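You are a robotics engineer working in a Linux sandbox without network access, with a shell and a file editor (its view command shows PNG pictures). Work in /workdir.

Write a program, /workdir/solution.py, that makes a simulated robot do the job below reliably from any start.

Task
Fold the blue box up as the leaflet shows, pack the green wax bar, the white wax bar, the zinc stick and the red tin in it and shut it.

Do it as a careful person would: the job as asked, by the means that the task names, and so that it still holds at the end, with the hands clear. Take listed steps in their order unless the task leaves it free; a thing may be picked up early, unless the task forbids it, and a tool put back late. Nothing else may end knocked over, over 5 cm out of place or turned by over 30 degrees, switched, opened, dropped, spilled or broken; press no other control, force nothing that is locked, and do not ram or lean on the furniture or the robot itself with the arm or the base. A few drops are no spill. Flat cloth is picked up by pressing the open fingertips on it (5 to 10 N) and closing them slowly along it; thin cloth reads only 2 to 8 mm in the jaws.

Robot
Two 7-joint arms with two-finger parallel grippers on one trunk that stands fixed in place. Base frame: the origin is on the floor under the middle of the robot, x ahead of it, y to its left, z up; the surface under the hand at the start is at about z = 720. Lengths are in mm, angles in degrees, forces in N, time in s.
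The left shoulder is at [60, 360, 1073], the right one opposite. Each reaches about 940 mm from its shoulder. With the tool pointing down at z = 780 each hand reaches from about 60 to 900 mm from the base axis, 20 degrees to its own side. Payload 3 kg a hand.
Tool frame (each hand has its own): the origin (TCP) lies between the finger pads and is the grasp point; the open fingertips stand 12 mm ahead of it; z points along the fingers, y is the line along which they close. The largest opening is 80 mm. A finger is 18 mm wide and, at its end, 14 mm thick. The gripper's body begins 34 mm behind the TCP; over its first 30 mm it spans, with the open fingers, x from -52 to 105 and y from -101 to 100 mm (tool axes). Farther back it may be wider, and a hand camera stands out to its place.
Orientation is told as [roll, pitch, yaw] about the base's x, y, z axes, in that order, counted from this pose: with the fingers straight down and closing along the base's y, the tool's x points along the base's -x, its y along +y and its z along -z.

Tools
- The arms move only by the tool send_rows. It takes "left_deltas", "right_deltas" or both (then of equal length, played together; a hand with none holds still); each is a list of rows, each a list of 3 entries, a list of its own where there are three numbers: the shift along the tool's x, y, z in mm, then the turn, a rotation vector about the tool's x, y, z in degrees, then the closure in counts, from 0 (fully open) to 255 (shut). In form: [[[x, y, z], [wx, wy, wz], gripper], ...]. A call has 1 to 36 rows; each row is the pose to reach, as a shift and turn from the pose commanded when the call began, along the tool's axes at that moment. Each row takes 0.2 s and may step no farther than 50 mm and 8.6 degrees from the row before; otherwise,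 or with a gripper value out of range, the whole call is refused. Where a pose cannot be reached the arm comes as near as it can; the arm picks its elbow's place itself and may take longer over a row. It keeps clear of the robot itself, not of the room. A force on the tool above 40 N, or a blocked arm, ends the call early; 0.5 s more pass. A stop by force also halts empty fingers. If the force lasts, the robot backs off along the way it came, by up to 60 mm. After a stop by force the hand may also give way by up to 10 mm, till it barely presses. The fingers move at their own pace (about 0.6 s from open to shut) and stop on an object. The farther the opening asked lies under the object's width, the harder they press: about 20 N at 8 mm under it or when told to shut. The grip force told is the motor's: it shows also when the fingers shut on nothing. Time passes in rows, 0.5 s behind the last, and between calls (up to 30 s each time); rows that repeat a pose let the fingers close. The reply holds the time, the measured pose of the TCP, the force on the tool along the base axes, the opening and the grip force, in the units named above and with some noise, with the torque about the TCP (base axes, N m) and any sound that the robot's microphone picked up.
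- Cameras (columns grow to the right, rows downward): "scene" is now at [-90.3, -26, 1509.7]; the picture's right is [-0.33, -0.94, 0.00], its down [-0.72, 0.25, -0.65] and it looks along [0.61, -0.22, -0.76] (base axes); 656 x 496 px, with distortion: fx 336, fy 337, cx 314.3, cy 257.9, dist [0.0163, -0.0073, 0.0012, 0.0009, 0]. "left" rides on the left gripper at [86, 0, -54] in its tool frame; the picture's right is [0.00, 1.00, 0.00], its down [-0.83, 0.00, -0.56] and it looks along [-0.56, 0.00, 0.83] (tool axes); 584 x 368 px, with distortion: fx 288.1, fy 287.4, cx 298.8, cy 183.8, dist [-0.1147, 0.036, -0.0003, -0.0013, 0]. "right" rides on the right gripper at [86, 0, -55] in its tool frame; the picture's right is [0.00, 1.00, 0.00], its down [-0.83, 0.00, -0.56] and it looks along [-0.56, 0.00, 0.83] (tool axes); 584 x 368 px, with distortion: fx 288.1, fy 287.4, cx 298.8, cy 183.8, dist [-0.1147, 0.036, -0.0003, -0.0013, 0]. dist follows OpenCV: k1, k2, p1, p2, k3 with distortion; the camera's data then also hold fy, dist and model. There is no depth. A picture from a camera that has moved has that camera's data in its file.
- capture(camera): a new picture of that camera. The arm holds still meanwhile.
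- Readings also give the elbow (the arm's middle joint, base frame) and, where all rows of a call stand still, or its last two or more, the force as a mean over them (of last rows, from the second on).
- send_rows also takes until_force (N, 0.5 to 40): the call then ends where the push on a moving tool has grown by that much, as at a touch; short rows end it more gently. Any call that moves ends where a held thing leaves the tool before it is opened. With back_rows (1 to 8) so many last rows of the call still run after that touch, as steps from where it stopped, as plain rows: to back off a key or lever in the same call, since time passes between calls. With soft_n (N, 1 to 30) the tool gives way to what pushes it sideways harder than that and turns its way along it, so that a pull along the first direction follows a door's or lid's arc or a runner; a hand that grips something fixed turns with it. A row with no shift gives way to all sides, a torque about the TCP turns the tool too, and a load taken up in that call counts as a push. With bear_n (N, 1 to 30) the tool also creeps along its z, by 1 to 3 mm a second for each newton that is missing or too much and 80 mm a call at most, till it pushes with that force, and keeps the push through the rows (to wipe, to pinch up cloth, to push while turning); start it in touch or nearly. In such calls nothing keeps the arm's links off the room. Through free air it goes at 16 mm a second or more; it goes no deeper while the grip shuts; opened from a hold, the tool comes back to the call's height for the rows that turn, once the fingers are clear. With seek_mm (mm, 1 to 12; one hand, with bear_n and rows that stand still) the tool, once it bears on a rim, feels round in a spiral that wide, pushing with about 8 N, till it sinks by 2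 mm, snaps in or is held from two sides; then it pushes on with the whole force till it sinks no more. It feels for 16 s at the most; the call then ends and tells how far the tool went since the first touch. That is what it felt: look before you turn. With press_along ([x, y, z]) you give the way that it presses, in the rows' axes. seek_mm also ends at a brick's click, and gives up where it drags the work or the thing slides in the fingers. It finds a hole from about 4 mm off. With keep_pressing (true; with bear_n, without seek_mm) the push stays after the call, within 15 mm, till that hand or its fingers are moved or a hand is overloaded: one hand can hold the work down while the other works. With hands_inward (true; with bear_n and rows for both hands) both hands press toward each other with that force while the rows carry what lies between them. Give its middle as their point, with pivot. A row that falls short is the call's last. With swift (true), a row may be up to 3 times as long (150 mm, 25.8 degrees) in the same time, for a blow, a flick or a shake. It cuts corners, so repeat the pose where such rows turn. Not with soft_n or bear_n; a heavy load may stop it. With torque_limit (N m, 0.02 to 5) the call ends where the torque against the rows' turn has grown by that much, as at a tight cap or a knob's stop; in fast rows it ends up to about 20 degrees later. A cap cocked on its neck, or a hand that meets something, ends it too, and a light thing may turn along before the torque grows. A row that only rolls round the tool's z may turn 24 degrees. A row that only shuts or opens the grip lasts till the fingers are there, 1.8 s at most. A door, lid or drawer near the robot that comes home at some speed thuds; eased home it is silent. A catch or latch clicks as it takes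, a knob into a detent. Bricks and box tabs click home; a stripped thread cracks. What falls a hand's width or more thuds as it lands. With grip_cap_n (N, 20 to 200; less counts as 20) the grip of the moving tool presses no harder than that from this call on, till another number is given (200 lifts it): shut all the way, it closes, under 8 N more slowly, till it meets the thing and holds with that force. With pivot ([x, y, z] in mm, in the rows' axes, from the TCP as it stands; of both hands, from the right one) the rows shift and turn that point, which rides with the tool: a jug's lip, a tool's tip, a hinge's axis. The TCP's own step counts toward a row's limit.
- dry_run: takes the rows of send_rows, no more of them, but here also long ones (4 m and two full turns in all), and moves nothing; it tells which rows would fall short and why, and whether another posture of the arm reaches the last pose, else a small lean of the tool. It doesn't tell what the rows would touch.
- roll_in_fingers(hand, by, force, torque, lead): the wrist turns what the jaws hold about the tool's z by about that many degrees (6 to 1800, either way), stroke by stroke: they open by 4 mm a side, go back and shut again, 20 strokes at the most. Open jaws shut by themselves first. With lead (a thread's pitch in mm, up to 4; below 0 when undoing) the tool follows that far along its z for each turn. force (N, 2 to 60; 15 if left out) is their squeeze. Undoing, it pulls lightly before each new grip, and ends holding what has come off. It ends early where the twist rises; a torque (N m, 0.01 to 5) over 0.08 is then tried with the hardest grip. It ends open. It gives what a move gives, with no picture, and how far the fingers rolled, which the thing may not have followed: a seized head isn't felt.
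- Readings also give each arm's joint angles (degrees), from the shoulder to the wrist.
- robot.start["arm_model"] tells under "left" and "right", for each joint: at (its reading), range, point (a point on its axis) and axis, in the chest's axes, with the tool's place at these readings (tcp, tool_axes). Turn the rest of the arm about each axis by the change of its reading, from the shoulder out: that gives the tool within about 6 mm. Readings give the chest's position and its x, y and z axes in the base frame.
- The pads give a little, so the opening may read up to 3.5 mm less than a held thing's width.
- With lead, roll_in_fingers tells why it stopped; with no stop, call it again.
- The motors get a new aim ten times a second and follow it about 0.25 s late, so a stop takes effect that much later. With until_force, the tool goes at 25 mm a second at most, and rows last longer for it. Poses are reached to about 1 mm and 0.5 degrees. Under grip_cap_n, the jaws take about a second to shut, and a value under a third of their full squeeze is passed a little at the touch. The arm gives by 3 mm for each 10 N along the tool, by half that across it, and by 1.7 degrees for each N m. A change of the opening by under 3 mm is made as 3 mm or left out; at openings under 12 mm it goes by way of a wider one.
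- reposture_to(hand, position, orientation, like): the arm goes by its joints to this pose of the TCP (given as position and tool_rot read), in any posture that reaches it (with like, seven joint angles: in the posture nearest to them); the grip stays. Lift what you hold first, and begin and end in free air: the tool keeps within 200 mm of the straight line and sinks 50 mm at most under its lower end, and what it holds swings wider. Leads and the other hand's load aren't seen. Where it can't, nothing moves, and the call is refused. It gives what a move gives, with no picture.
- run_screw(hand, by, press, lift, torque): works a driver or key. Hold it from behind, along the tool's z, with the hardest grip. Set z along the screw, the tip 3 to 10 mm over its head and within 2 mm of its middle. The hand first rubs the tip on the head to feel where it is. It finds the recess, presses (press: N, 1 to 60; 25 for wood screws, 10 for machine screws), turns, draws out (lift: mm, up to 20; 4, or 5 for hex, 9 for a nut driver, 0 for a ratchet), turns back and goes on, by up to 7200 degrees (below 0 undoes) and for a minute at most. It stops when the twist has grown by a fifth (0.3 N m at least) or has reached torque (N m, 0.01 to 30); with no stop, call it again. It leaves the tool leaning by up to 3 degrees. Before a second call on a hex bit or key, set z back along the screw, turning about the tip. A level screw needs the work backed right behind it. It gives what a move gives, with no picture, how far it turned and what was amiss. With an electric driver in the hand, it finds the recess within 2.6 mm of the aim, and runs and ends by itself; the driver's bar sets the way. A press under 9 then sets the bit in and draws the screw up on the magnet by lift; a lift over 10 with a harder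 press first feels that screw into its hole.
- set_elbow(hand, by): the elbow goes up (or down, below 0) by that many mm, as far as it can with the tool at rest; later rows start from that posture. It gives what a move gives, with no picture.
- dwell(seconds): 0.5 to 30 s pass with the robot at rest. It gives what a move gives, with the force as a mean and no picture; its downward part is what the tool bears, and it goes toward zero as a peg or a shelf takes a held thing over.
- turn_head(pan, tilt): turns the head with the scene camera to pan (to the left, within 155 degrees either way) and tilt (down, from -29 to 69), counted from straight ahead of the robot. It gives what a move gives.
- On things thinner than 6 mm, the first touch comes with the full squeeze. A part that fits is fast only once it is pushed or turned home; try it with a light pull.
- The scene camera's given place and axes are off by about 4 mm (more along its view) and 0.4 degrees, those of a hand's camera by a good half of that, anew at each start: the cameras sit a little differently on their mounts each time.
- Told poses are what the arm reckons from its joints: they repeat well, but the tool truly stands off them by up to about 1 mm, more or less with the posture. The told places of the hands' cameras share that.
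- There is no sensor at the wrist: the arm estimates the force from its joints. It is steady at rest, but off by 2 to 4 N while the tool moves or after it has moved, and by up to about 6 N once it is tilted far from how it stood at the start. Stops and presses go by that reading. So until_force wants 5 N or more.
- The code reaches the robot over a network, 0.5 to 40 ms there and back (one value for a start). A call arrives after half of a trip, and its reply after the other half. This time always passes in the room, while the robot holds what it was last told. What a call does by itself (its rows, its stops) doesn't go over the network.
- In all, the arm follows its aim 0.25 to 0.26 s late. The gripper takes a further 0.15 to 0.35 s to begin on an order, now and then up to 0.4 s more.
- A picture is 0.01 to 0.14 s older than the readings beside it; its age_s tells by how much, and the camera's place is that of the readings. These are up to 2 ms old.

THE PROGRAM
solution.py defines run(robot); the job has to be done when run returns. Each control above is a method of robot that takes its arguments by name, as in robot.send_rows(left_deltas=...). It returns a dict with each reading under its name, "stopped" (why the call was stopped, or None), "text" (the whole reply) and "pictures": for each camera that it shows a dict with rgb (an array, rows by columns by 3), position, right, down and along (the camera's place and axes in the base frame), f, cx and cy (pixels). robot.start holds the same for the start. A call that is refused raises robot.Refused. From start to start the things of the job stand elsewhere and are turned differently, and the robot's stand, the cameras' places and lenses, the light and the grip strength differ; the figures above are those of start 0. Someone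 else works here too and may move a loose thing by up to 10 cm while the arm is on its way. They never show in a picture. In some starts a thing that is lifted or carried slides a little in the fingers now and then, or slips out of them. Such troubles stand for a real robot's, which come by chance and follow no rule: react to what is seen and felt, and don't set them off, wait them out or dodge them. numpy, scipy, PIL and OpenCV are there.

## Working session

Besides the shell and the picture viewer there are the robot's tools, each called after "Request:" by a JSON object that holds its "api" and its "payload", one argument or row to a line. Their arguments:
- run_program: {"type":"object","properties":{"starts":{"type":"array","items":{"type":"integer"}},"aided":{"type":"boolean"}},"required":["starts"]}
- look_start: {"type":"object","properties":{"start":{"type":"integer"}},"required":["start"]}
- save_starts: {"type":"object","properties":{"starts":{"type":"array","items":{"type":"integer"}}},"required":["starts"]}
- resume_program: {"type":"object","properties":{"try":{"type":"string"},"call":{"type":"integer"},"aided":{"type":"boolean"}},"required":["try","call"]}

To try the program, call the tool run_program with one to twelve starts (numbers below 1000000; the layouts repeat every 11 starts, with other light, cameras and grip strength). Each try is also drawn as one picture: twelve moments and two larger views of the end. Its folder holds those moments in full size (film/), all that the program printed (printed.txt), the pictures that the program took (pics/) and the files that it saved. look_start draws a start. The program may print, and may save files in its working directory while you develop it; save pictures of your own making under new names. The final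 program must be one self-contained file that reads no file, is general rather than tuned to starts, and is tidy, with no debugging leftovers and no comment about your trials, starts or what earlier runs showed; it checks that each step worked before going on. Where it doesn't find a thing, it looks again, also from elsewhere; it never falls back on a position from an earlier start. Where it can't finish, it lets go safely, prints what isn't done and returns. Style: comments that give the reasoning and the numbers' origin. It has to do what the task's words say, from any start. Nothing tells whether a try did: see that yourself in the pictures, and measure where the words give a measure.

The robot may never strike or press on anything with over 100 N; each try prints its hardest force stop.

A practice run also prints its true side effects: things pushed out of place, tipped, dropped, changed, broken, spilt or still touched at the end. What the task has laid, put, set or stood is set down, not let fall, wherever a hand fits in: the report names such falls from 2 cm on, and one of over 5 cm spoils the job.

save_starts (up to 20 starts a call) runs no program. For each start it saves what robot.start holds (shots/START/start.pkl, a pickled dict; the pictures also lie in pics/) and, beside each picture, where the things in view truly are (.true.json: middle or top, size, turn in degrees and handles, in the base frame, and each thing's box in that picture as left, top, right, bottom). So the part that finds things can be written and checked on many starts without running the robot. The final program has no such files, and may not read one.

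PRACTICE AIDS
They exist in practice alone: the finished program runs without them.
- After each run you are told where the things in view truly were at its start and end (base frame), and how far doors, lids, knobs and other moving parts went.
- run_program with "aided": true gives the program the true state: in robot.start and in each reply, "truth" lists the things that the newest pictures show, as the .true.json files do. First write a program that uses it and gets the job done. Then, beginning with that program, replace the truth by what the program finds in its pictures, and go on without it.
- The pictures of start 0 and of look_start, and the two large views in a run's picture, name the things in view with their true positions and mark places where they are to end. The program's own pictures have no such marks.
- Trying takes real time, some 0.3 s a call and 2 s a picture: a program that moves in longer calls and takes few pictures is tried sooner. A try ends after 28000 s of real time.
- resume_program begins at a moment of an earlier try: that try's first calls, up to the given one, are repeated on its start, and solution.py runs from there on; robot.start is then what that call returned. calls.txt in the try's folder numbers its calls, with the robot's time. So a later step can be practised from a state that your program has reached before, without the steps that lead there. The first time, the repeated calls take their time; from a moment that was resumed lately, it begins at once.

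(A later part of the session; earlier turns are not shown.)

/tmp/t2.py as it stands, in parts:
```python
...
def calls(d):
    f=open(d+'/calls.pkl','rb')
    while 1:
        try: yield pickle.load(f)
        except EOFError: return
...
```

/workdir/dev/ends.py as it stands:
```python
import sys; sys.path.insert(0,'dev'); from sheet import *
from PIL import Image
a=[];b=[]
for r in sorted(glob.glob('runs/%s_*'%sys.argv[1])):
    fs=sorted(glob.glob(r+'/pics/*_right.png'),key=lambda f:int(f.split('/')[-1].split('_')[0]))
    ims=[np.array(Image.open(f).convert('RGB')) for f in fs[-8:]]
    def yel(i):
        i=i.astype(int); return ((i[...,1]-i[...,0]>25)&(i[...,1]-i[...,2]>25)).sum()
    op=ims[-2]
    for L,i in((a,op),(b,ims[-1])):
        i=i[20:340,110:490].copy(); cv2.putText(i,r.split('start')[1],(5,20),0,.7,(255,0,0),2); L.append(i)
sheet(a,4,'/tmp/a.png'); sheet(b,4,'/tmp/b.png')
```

Request:
{"api": "run_program", "payload": {
  "starts": [320,321,322,323],
  "aided": false
}}

```text
start 320: the program ran to its end; ended at 1631 s after 837 calls; force stops 0; side effects: none; picture: runs/145_start320/film.png
truly, at the start (base frame, mm): blue box middle [540.0, -422.0, 721.0], turned -114.0 degrees; green wax bar middle [469.0, -183.0, 732.0], turned 96.0 degrees; blue box inside top [541.0, -422.0, 723.0], turned -114.0 degrees; white wax bar middle [499.0, -59.0, 732.0], turned -29.0 degrees; zinc stick middle [477.0, -639.0, 733.0], turned 130.0 degrees; red tin middle [586.0, -694.0, 731.0], turned -2.0 degrees; blue box right front ear middle [412.0, -486.0, 721.0], turned to 0.0 degrees (shut 90.0, open 0.0); blue box right side middle [494.0, -523.0, 721.0], turned to 0.0 degrees (shut 90.0, open 0.0); leaflet middle [766.0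, -4.0, 853.0], turned -91.0 degrees; blue box front wall middle [458.0, -386.0, 721.0], turned to -0.0 degrees (shut 90.0, open 0.0); blue box wall top middle [438.0, -376.0, 721.0], turned to -0.0 degrees (shut 90.0, open 0.0); blue box inner wall middle [417.0, -367.0, 721.0], turned to 0.0 degrees (shut 90.0, open 0.0); blue box right back ear middle [575.0, -559.0, 721.0], turned to 0.0 degrees (shut 90.0, open 0.0); blue box left front ear middle [503.0, -284.0, 721.0], turned to 0.0 degrees (shut 90.0, open 0.0); blue box back wall middle [621.0, -458.0, 721.0], turned to -0.0 degrees (shut 90.0, open 0.0); blue box left side middle [585.0, -320.0, 721.0], turned to 0.0 degrees (shut 90.0, open 0.0)
truly, at the end (base frame, mm): blue box middle [526.0, -233.0, 721.0], turned -167.0 degrees; green wax bar middle [574.0, -211.0, 735.0], turned 103.0 degrees; blue box inside top [526.0, -234.0, 723.0], turned -167.0 degrees; white wax bar middle [473.0, -234.0, 735.0], turned -77.0 degrees; blue box lid middle [527.0, -240.0, 761.0], turned to 93.1 degrees (shut 90.0, open 0.0); blue box left back ear middle [608.0, -281.0, 741.0], turned to 89.2 degrees (shut 90.0, open 0.0); blue box back wall middle [542.0, -301.0, 741.0], turned to 86.7 degrees (shut 90.0, open 0.0); blue box left lid wing middle [611.0, -217.0, 746.0], turned to 90.7 degrees (shut 90.0, open 0.0); blue box left side middle [615.0, -212.0, 741.0], turned to 89.6 degrees (shut 90.0, open 0.0); blue box wall top middle [511.0, -168.0, 761.0], turned to 86.8 degrees (shut 90.0, open 0.0); blue box lid flap middle [513.0, -176.0, 746.0], turned to 86.1 degrees (shut 90.0, open 0.0); blue box inner wall middle [512.0, -172.0, 742.0], turned to 92.1 degrees (shut 90.0, open 0.0); blue box right lid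 wing middle [443.0, -257.0, 746.0], turned to 94.0 degrees (shut 90.0, open 0.0); blue box left front ear middle [576.0, -153.0, 741.0], turned to 89.5 degrees (shut 90.0, open 0.0); blue box front wall middle [510.0, -165.0, 741.0], turned to 89.2 degrees (shut 90.0, open 0.0); blue box right side middle [436.0, -253.0, 741.0], turned to 88.9 degrees (shut 90.0, open 0.0)
truly, parts that move: blue box right front ear turns from 90 (shut) to 0 (open) degrees: 0 at the start, -24.4 to 151.8 on the way, 89.5 at the end; blue box right side turns from 90 (shut) to 0 (open) degrees: 0 at the start, 0 to 146.6 on the way, 88.9 at the end; blue box front wall turns from 90 (shut) to 0 (open) degrees: -0 at the start, -0.1 to 91.5 on the way, 89.2 at the end; blue box wall top turns from 90 (shut) to 0 (open) degrees: -0 at the start, -0 to 97.9 on the way, 86.8 at the end; blue box inner wall turns from 90 (shut) to 0 (open) degrees: 0 at the start, -0.1 to 108.8 on the way, 92.1 at the end; blue box right back ear turns from 90 (shut) to 0 (open) degrees: 0 at the start, -24.9 to 156 on the way, 89.2 at the end; blue box left front ear turns from 90 (shut) to 0 (open) degrees: 0 at the start, -30.8 to 150.7 on the way, 89.5 at the end; blue box back wall turns from 90 (shut) to 0 (open) degrees: -0 at the start, -0.6 to 90.9 on the way, 86.7 at the end
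Sliding the box: stopped in row 17 (right hand): the force on the tool changed by as much as was asked; the commanded pose now lies on the row's line, as far along as the tool got
The box is folded, packed and shut.

start 321: the program ran to its end; ended at 1415 s after 734 calls; force stops 0; side effects: none; picture: runs/145_start321/film.png
truly, at the start (base frame, mm): blue box middle [616.0, -222.0, 721.0], turned -62.0 degrees; green wax bar middle [422.0, -23.0, 732.0], turned 138.0 degrees; blue box inside top [617.0, -222.0, 723.0], turned -62.0 degrees; white wax bar middle [563.0, -27.0, 732.0], turned 36.0 degrees; zinc stick middle [600.0, -482.0, 733.0], turned -62.0 degrees; red tin middle [665.0, -444.0, 731.0], turned 94.0 degrees; blue box inner wall middle [497.0, -285.0, 721.0], turned to 0.0 degrees (shut 90.0, open 0.0); blue box wall top middle [517.0, -275.0, 721.0], turned to -0.0 degrees (shut 90.0, open 0.0); blue box left back ear middle [641.0, -83.0, 721.0], turned to 0.0 degrees (shut 90.0, open 0.0); blue box front wall middle [537.0, -264.0, 721.0], turned to -0.0 degrees (shut 90.0, open 0.0); blue box left lid wing middle [722.0, -51.0, 721.0], turned to 0.0 degrees (shut 90.0, open 0.0); blue box left side middle [564.0, -124.0, 721.0], turned to 0.0 degrees (shut 90.0, open 0.0); blue box left front ear middle [484.0, -167.0, 721.0], turned to 0.0 degrees (shut 90.0, open 0.0); blue box right front ear middle [588.0, -363.0, 721.0], turned to 0.0 degrees (shut 90.0, open 0.0); blue box back wall middle [694.0, -181.0, 721.0], turned to -0.0 degrees (shut 90.0, open 0.0); blue box lid middle [768.0, -142.0, 721.0], turned to 0.0 degrees (shut 90.0, open 0.0)
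truly, at the end (base frame, mm): blue box middle [546.0, -215.0, 721.0], turned -170.0 degrees; blue box inside top [547.0, -217.0, 723.0], turned -170.0 degrees; white wax bar middle [495.0, -216.0, 735.0], turned 100.0 degrees; blue box lid middle [548.0, -222.0, 760.0], turned to 93.8 degrees (shut 90.0, open 0.0); blue box left back ear middle [626.0, -269.0, 741.0], turned to 89.2 degrees (shut 90.0, open 0.0); blue box back wall middle [558.0, -284.0, 741.0], turned to 86.8 degrees (shut 90.0, open 0.0); blue box left lid wing middle [632.0, -205.0, 745.0], turned to 94.6 degrees (shut 90.0, open 0.0); blue box left side middle [637.0, -200.0, 741.0], turned to 89.1 degrees (shut 90.0, open 0.0); blue box wall top middle [535.0, -150.0, 761.0], turned to 88.5 degrees (shut 90.0, open 0.0); blue box right back ear middle [489.0, -292.0, 741.0], turned to 89.2 degrees (shut 90.0, open 0.0); blue box lid flap middle [537.0, -158.0, 744.0], turned to 85.5 degrees (shut 90.0, open 0.0); blue box inner wall middle [536.0, -154.0, 742.0], turned to 90.5 degrees (shut 90.0, open 0.0); blue box right lid wing middle [462.0, -235.0, 745.0], turned to 94.1 degrees (shut 90.0, open 0.0); blue box front wall middle [535.0, -147.0, 741.0], turned to 89.2 degrees (shut 90.0, open 0.0); blue box right side middle [456.0, -231.0, 741.0], turned to 89.2 degrees (shut 90.0, open 0.0)
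truly, parts that move: blue box inner wall turns from 90 (shut) to 0 (open) degrees: 0 at the start, -0.1 to 107.2 on the way, 90.5 at the end; blue box wall top turns from 90 (shut) to 0 (open) degrees: -0 at the start, -0.7 to 97.9 on the way, 88.5 at the end; blue box left back ear turns from 90 (shut) to 0 (open) degrees: 0 at the start, -39.1 to 157.4 on the way, 89.2 at the end; blue box front wall turns from 90 (shut) to 0 (open) degrees: -0 at the start, -0.1 to 91.7 on the way, 89.2 at the end; blue box left lid wing turns from 90 (shut) to 0 (open) degrees: 0 at the start, 0 to 160.6 on the way, 94.6 at the end; blue box left side turns from 90 (shut) to 0 (open) degrees: 0 at the start, 0 to 150.9 on the way, 89.1 at the end; blue box left front ear turns from 90 (shut) to 0 (open) degrees: 0 at the start, -38.5 to 153.6 on the way, 89.5 at the end; blue box right front ear turns from 90 (shut) to 0 (open) degrees: 0 at the start, -27.2 to 148.8 on the way, 89.5 at the end
Getting the white wax bar out of the way: stopped in row 5 (right hand): the held thing left the tool; the commanded pose is now the measured one
The box is folded, packed and shut.

start 322: the program ran to its end; ended at 1689 s after 881 calls; force stops 0; side effects: none; picture: runs/145_start322/film.png
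truly, at the start (base frame, mm): blue box middle [572.0, -365.0, 721.0], turned -85.0 degrees; green wax bar middle [458.0, -118.0, 732.0], turned 63.0 degrees; blue box inside top [574.0, -365.0, 723.0], turned -85.0 degrees; white wax bar middle [600.0, -67.0, 732.0], turned 10.0 degrees; zinc stick middle [697.0, -638.0, 733.0], turned 127.0 degrees; red tin middle [679.0, -548.0, 731.0], turned -15.0 degrees; leaflet middle [765.0, 62.0, 853.0], turned -80.0 degrees; blue box right front ear middle [492.0, -483.0, 721.0], turned to 0.0 degrees (shut 90.0, open 0.0); blue box left side middle [563.0, -254.0, 721.0], turned to 0.0 degrees (shut 90.0, open 0.0); blue box left front ear middle [473.0, -262.0, 721.0], turned to 0.0 degrees (shut 90.0, open 0.0); blue box left back ear middle [650.0, -247.0, 721.0], turned to 0.0 degrees (shut 90.0, open 0.0); blue box inner wall middle [438.0, -376.0, 721.0], turned to 0.0 degrees (shut 90.0, open 0.0); blue box wall top middle [461.0, -374.0, 721.0], turned to -0.0 degrees (shut 90.0, open 0.0); blue box front wall middle [484.0, -372.0, 721.0], turned to -0.0 degrees (shut 90.0, open 0.0); blue box right side middle [581.0, -476.0, 721.0], turned to 0.0 degrees (shut 90.0, open 0.0); blue box left lid wing middle [738.0, -249.0, 721.0], turned to 0.0 degrees (shut 90.0, open 0.0)
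truly, at the end (base frame, mm): blue box middle [531.0, -230.0, 721.0], turned -169.0 degrees; green wax bar middle [581.0, -209.0, 735.0], turned 100.0 degrees; blue box inside top [532.0, -231.0, 723.0], turned -169.0 degrees; white wax bar middle [478.0, -227.0, 735.0], turned -80.0 degrees; blue box lid middle [533.0, -237.0, 760.0], turned to 93.6 degrees (shut 90.0, open 0.0); blue box left back ear middle [612.0, -282.0, 741.0], turned to 89.2 degrees (shut 90.0, open 0.0); blue box back wall middle [544.0, -299.0, 741.0], turned to 86.8 degrees (shut 90.0, open 0.0); blue box left lid wing middle [616.0, -219.0, 746.0], turned to 95.2 degrees (shut 90.0, open 0.0); blue box left side middle [622.0, -213.0, 741.0], turned to 89.3 degrees (shut 90.0, open 0.0); blue box wall top middle [519.0, -165.0, 761.0], turned to 87.4 degrees (shut 90.0, open 0.0); blue box lid flap middle [521.0, -173.0, 744.0], turned to 85.6 degrees (shut 90.0, open 0.0); blue box inner wall middle [520.0, -169.0, 742.0], turned to 91.6 degrees (shut 90.0, open 0.0); blue box left front ear middle [586.0, -153.0, 741.0], turned to 89.5 degrees (shut 90.0, open 0.0); blue box right lid wing middle [448.0, -250.0, 746.0], turned to 95.4 degrees (shut 90.0, open 0.0); blue box front wall middle [519.0, -162.0, 741.0], turned to 89.2 degrees (shut 90.0, open 0.0); blue box right side middle [441.0, -247.0, 741.0], turned to 89.0 degrees (shut 90.0, open 0.0)
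truly, parts that move: blue box right front ear turns from 90 (shut) to 0 (open) degrees: 0 at the start, -21.9 to 147.8 on the way, 89.5 at the end; blue box left side turns from 90 (shut) to 0 (open) degrees: 0 at the start, 0 to 153.4 on the way, 89.3 at the end; blue box left front ear turns from 90 (shut) to 0 (open) degrees: 0 at the start, -47.7 to 151.5 on the way, 89.5 at the end; blue box left back ear turns from 90 (shut) to 0 (open) degrees: 0 at the start, -48.2 to 158.2 on the way, 89.2 at the end; blue box inner wall turns from 90 (shut) to 0 (open) degrees: 0 at the start, 0 to 111.4 on the way, 91.6 at the end; blue box wall top turns from 90 (shut) to 0 (open) degrees: -0 at the start, -0 to 98.2 on the way, 87.4 at the end; blue box front wall turns from 90 (shut) to 0 (open) degrees: -0 at the start, -0.1 to 91.3 on the way, 89.2 at the end; blue box right side turns from 90 (shut) to 0 (open) degrees: 0 at the start, 0 to 145.7 on the way, 89 at the end
Getting the zinc stick out of the way: the jaws did not get the zinc stick
The box is folded, packed and shut.

start 323: the program ran to its end; ended at 1423 s after 741 calls; force stops 1, the hardest at 44 N; side effects: none; picture: runs/145_start323/film.png
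truly, at the start (base frame, mm): blue box middle [501.0, -463.0, 721.0], turned -111.0 degrees; green wax bar middle [592.0, -187.0, 732.0], turned 119.0 degrees; blue box inside top [503.0, -464.0, 723.0], turned -111.0 degrees; white wax bar middle [540.0, -80.0, 732.0], turned 147.0 degrees; zinc stick middle [641.0, -709.0, 733.0], turned -55.0 degrees; red tin middle [435.0, -691.0, 731.0], turned 151.0 degrees; blue box front wall middle [418.0, -432.0, 721.0], turned to -0.0 degrees (shut 90.0, open 0.0); blue box right front ear middle [378.0, -535.0, 721.0], turned to 0.0 degrees (shut 90.0, open 0.0); blue box wall top middle [397.0, -424.0, 721.0], turned to -0.0 degrees (shut 90.0, open 0.0); blue box right side middle [461.0, -567.0, 721.0], turned to 0.0 degrees (shut 90.0, open 0.0); blue box inner wall middle [376.0, -416.0, 721.0], turned to 0.0 degrees (shut 90.0, open 0.0); blue box back wall middle [584.0, -495.0, 721.0], turned to -0.0 degrees (shut 90.0, open 0.0); blue box right back ear middle [544.0, -598.0, 721.0], turned to 0.0 degrees (shut 90.0, open 0.0); blue box left front ear middle [456.0, -328.0, 721.0], turned to 0.0 degrees (shut 90.0, open 0.0); blue box left side middle [541.0, -359.0, 721.0], turned to 0.0 degrees (shut 90.0, open 0.0); blue box left back ear middle [623.0, -391.0, 721.0], turned to 0.0 degrees (shut 90.0, open 0.0)
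truly, at the end (base frame, mm): blue box middle [536.0, -189.0, 721.0], turned -166.0 degrees; green wax bar middle [584.0, -167.0, 735.0], turned 105.0 degrees; blue box inside top [536.0, -191.0, 723.0], turned -166.0 degrees; white wax bar middle [483.0, -193.0, 735.0], turned 105.0 degrees; blue box lid middle [537.0, -196.0, 760.0], turned to 93.8 degrees (shut 90.0, open 0.0); blue box left back ear middle [619.0, -236.0, 741.0], turned to 89.3 degrees (shut 90.0, open 0.0); blue box back wall middle [553.0, -257.0, 741.0], turned to 86.8 degrees (shut 90.0, open 0.0); blue box left lid wing middle [620.0, -173.0, 745.0], turned to 92.6 degrees (shut 90.0, open 0.0); blue box left side middle [624.0, -167.0, 741.0], turned to 90.0 degrees (shut 90.0, open 0.0); blue box wall top middle [519.0, -125.0, 761.0], turned to 87.7 degrees (shut 90.0, open 0.0); blue box lid flap middle [521.0, -133.0, 744.0], turned to 85.5 degrees (shut 90.0, open 0.0); blue box inner wall middle [520.0, -129.0, 742.0], turned to 91.2 degrees (shut 90.0, open 0.0); blue box left front ear middle [584.0, -109.0, 741.0], turned to 89.5 degrees (shut 90.0, open 0.0); blue box right lid wing middle [454.0, -215.0, 745.0], turned to 94.5 degrees (shut 90.0, open 0.0); blue box front wall middle [518.0, -122.0, 741.0], turned to 89.2 degrees (shut 90.0, open 0.0); blue box right side middle [447.0, -212.0, 741.0], turned to 89.1 degrees (shut 90.0, open 0.0)
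truly, parts that move: blue box front wall turns from 90 (shut) to 0 (open) degrees: -0 at the start, -0.1 to 90.9 on the way, 89.2 at the end; blue box right front ear turns from 90 (shut) to 0 (open) degrees: 0 at the start, -20.7 to 149.5 on the way, 89.5 at the end; blue box wall top turns from 90 (shut) to 0 (open) degrees: -0 at the start, -0 to 98.6 on the way, 87.7 at the end; blue box right side turns from 90 (shut) to 0 (open) degrees: 0 at the start, 0 to 145.2 on the way, 89.1 at the end; blue box inner wall turns from 90 (shut) to 0 (open) degrees: 0 at the start, -0.3 to 107.5 on the way, 91.2 at the end; blue box back wall turns from 90 (shut) to 0 (open) degrees: -0 at the start, -0.5 to 91.1 on the way, 86.8 at the end; blue box right back ear turns from 90 (shut) to 0 (open) degrees: 0 at the start, -21.2 to 156.9 on the way, 89.2 at the end; blue box left front ear turns from 90 (shut) to 0 (open) degrees: 0 at the start, -45.7 to 150.7 on the way, 89.5 at the end
Getting the left lid wing folded in: stopped in row 7 (left hand): the force on the tool passed its limit at 44 N (the readings are from after the stop); the commanded pose is now the measured one
The box is folded, packed and shut.
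```

```bash
cd /workdir && cmp solution.py runs/145_start323/solution.py && echo same && python3 dev/ends.py 145 && python3 -c "
import cv2,numpy as np
cv2.imwrite('/tmp/c.png',np.vstack([cv2.imread('/tmp/a.png'),cv2.imread('/tmp/b.png')]))" && python3 - <<'E'
import re,glob
for d in sorted(glob.glob('/workdir/runs/145_*')):
    L=[l.split() for l in open(d+'/calls.txt')]
    out=''.join({'reposture_to':'F','send_rows':'.','dwell':'w'}.get(l[3],' [%s]'%l[0]) for l in L)
    print(d[-3:],re.findall(r'F\.{17,}w\.{5,}F\.+F\.*F? ?\[(\d+)\]',out))
E
for k in "passed its limit" "held thing left" "jaws did not get\|fingers met" "Sliding the box" "falls short"; do echo "$k: $(cat runs/14[345]_*/printed.txt | grep -c "$k")"; done
```

```text
same
320 ['588', '630', '710']
321 ['499', '566', '607']
322 ['604', '671', '713', '754']
323 ['526', '603']
passed its limit: 6
held thing left: 6
jaws did not get\|fingers met: 9
Sliding the box: 6
falls short: 1
```

View /tmp/c.png

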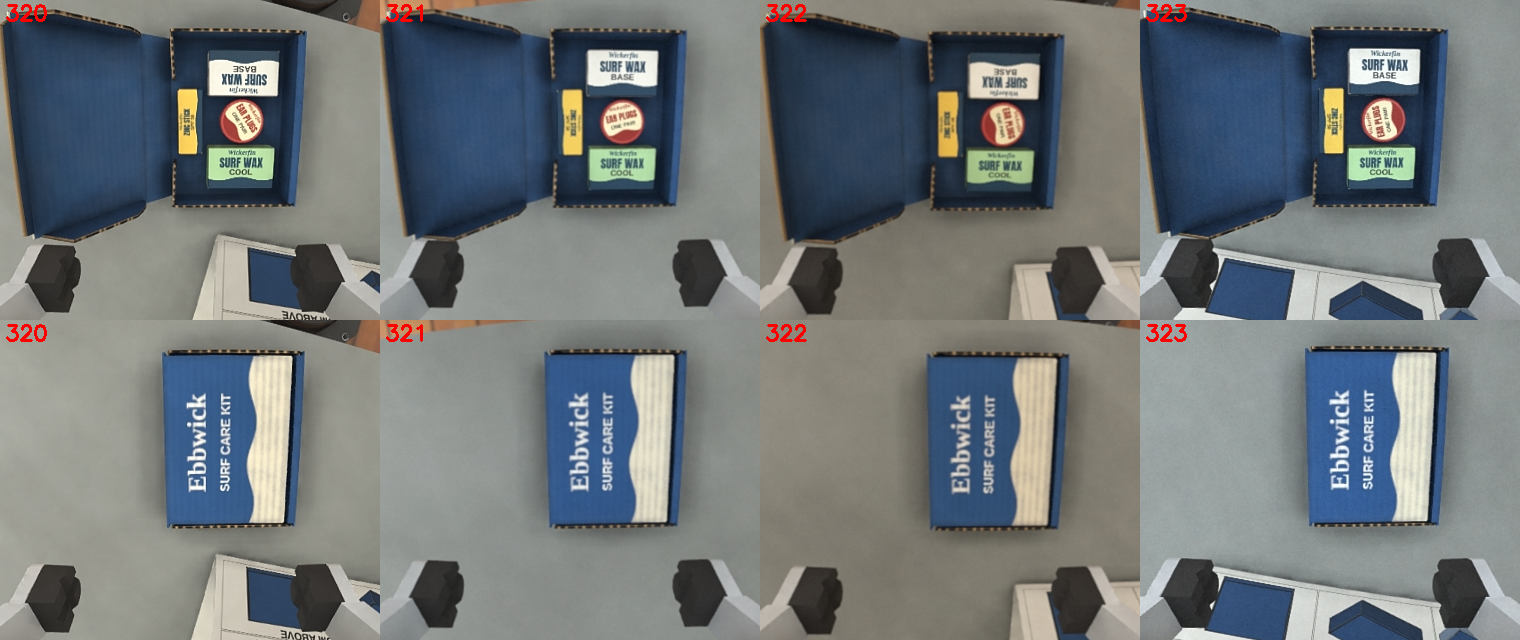

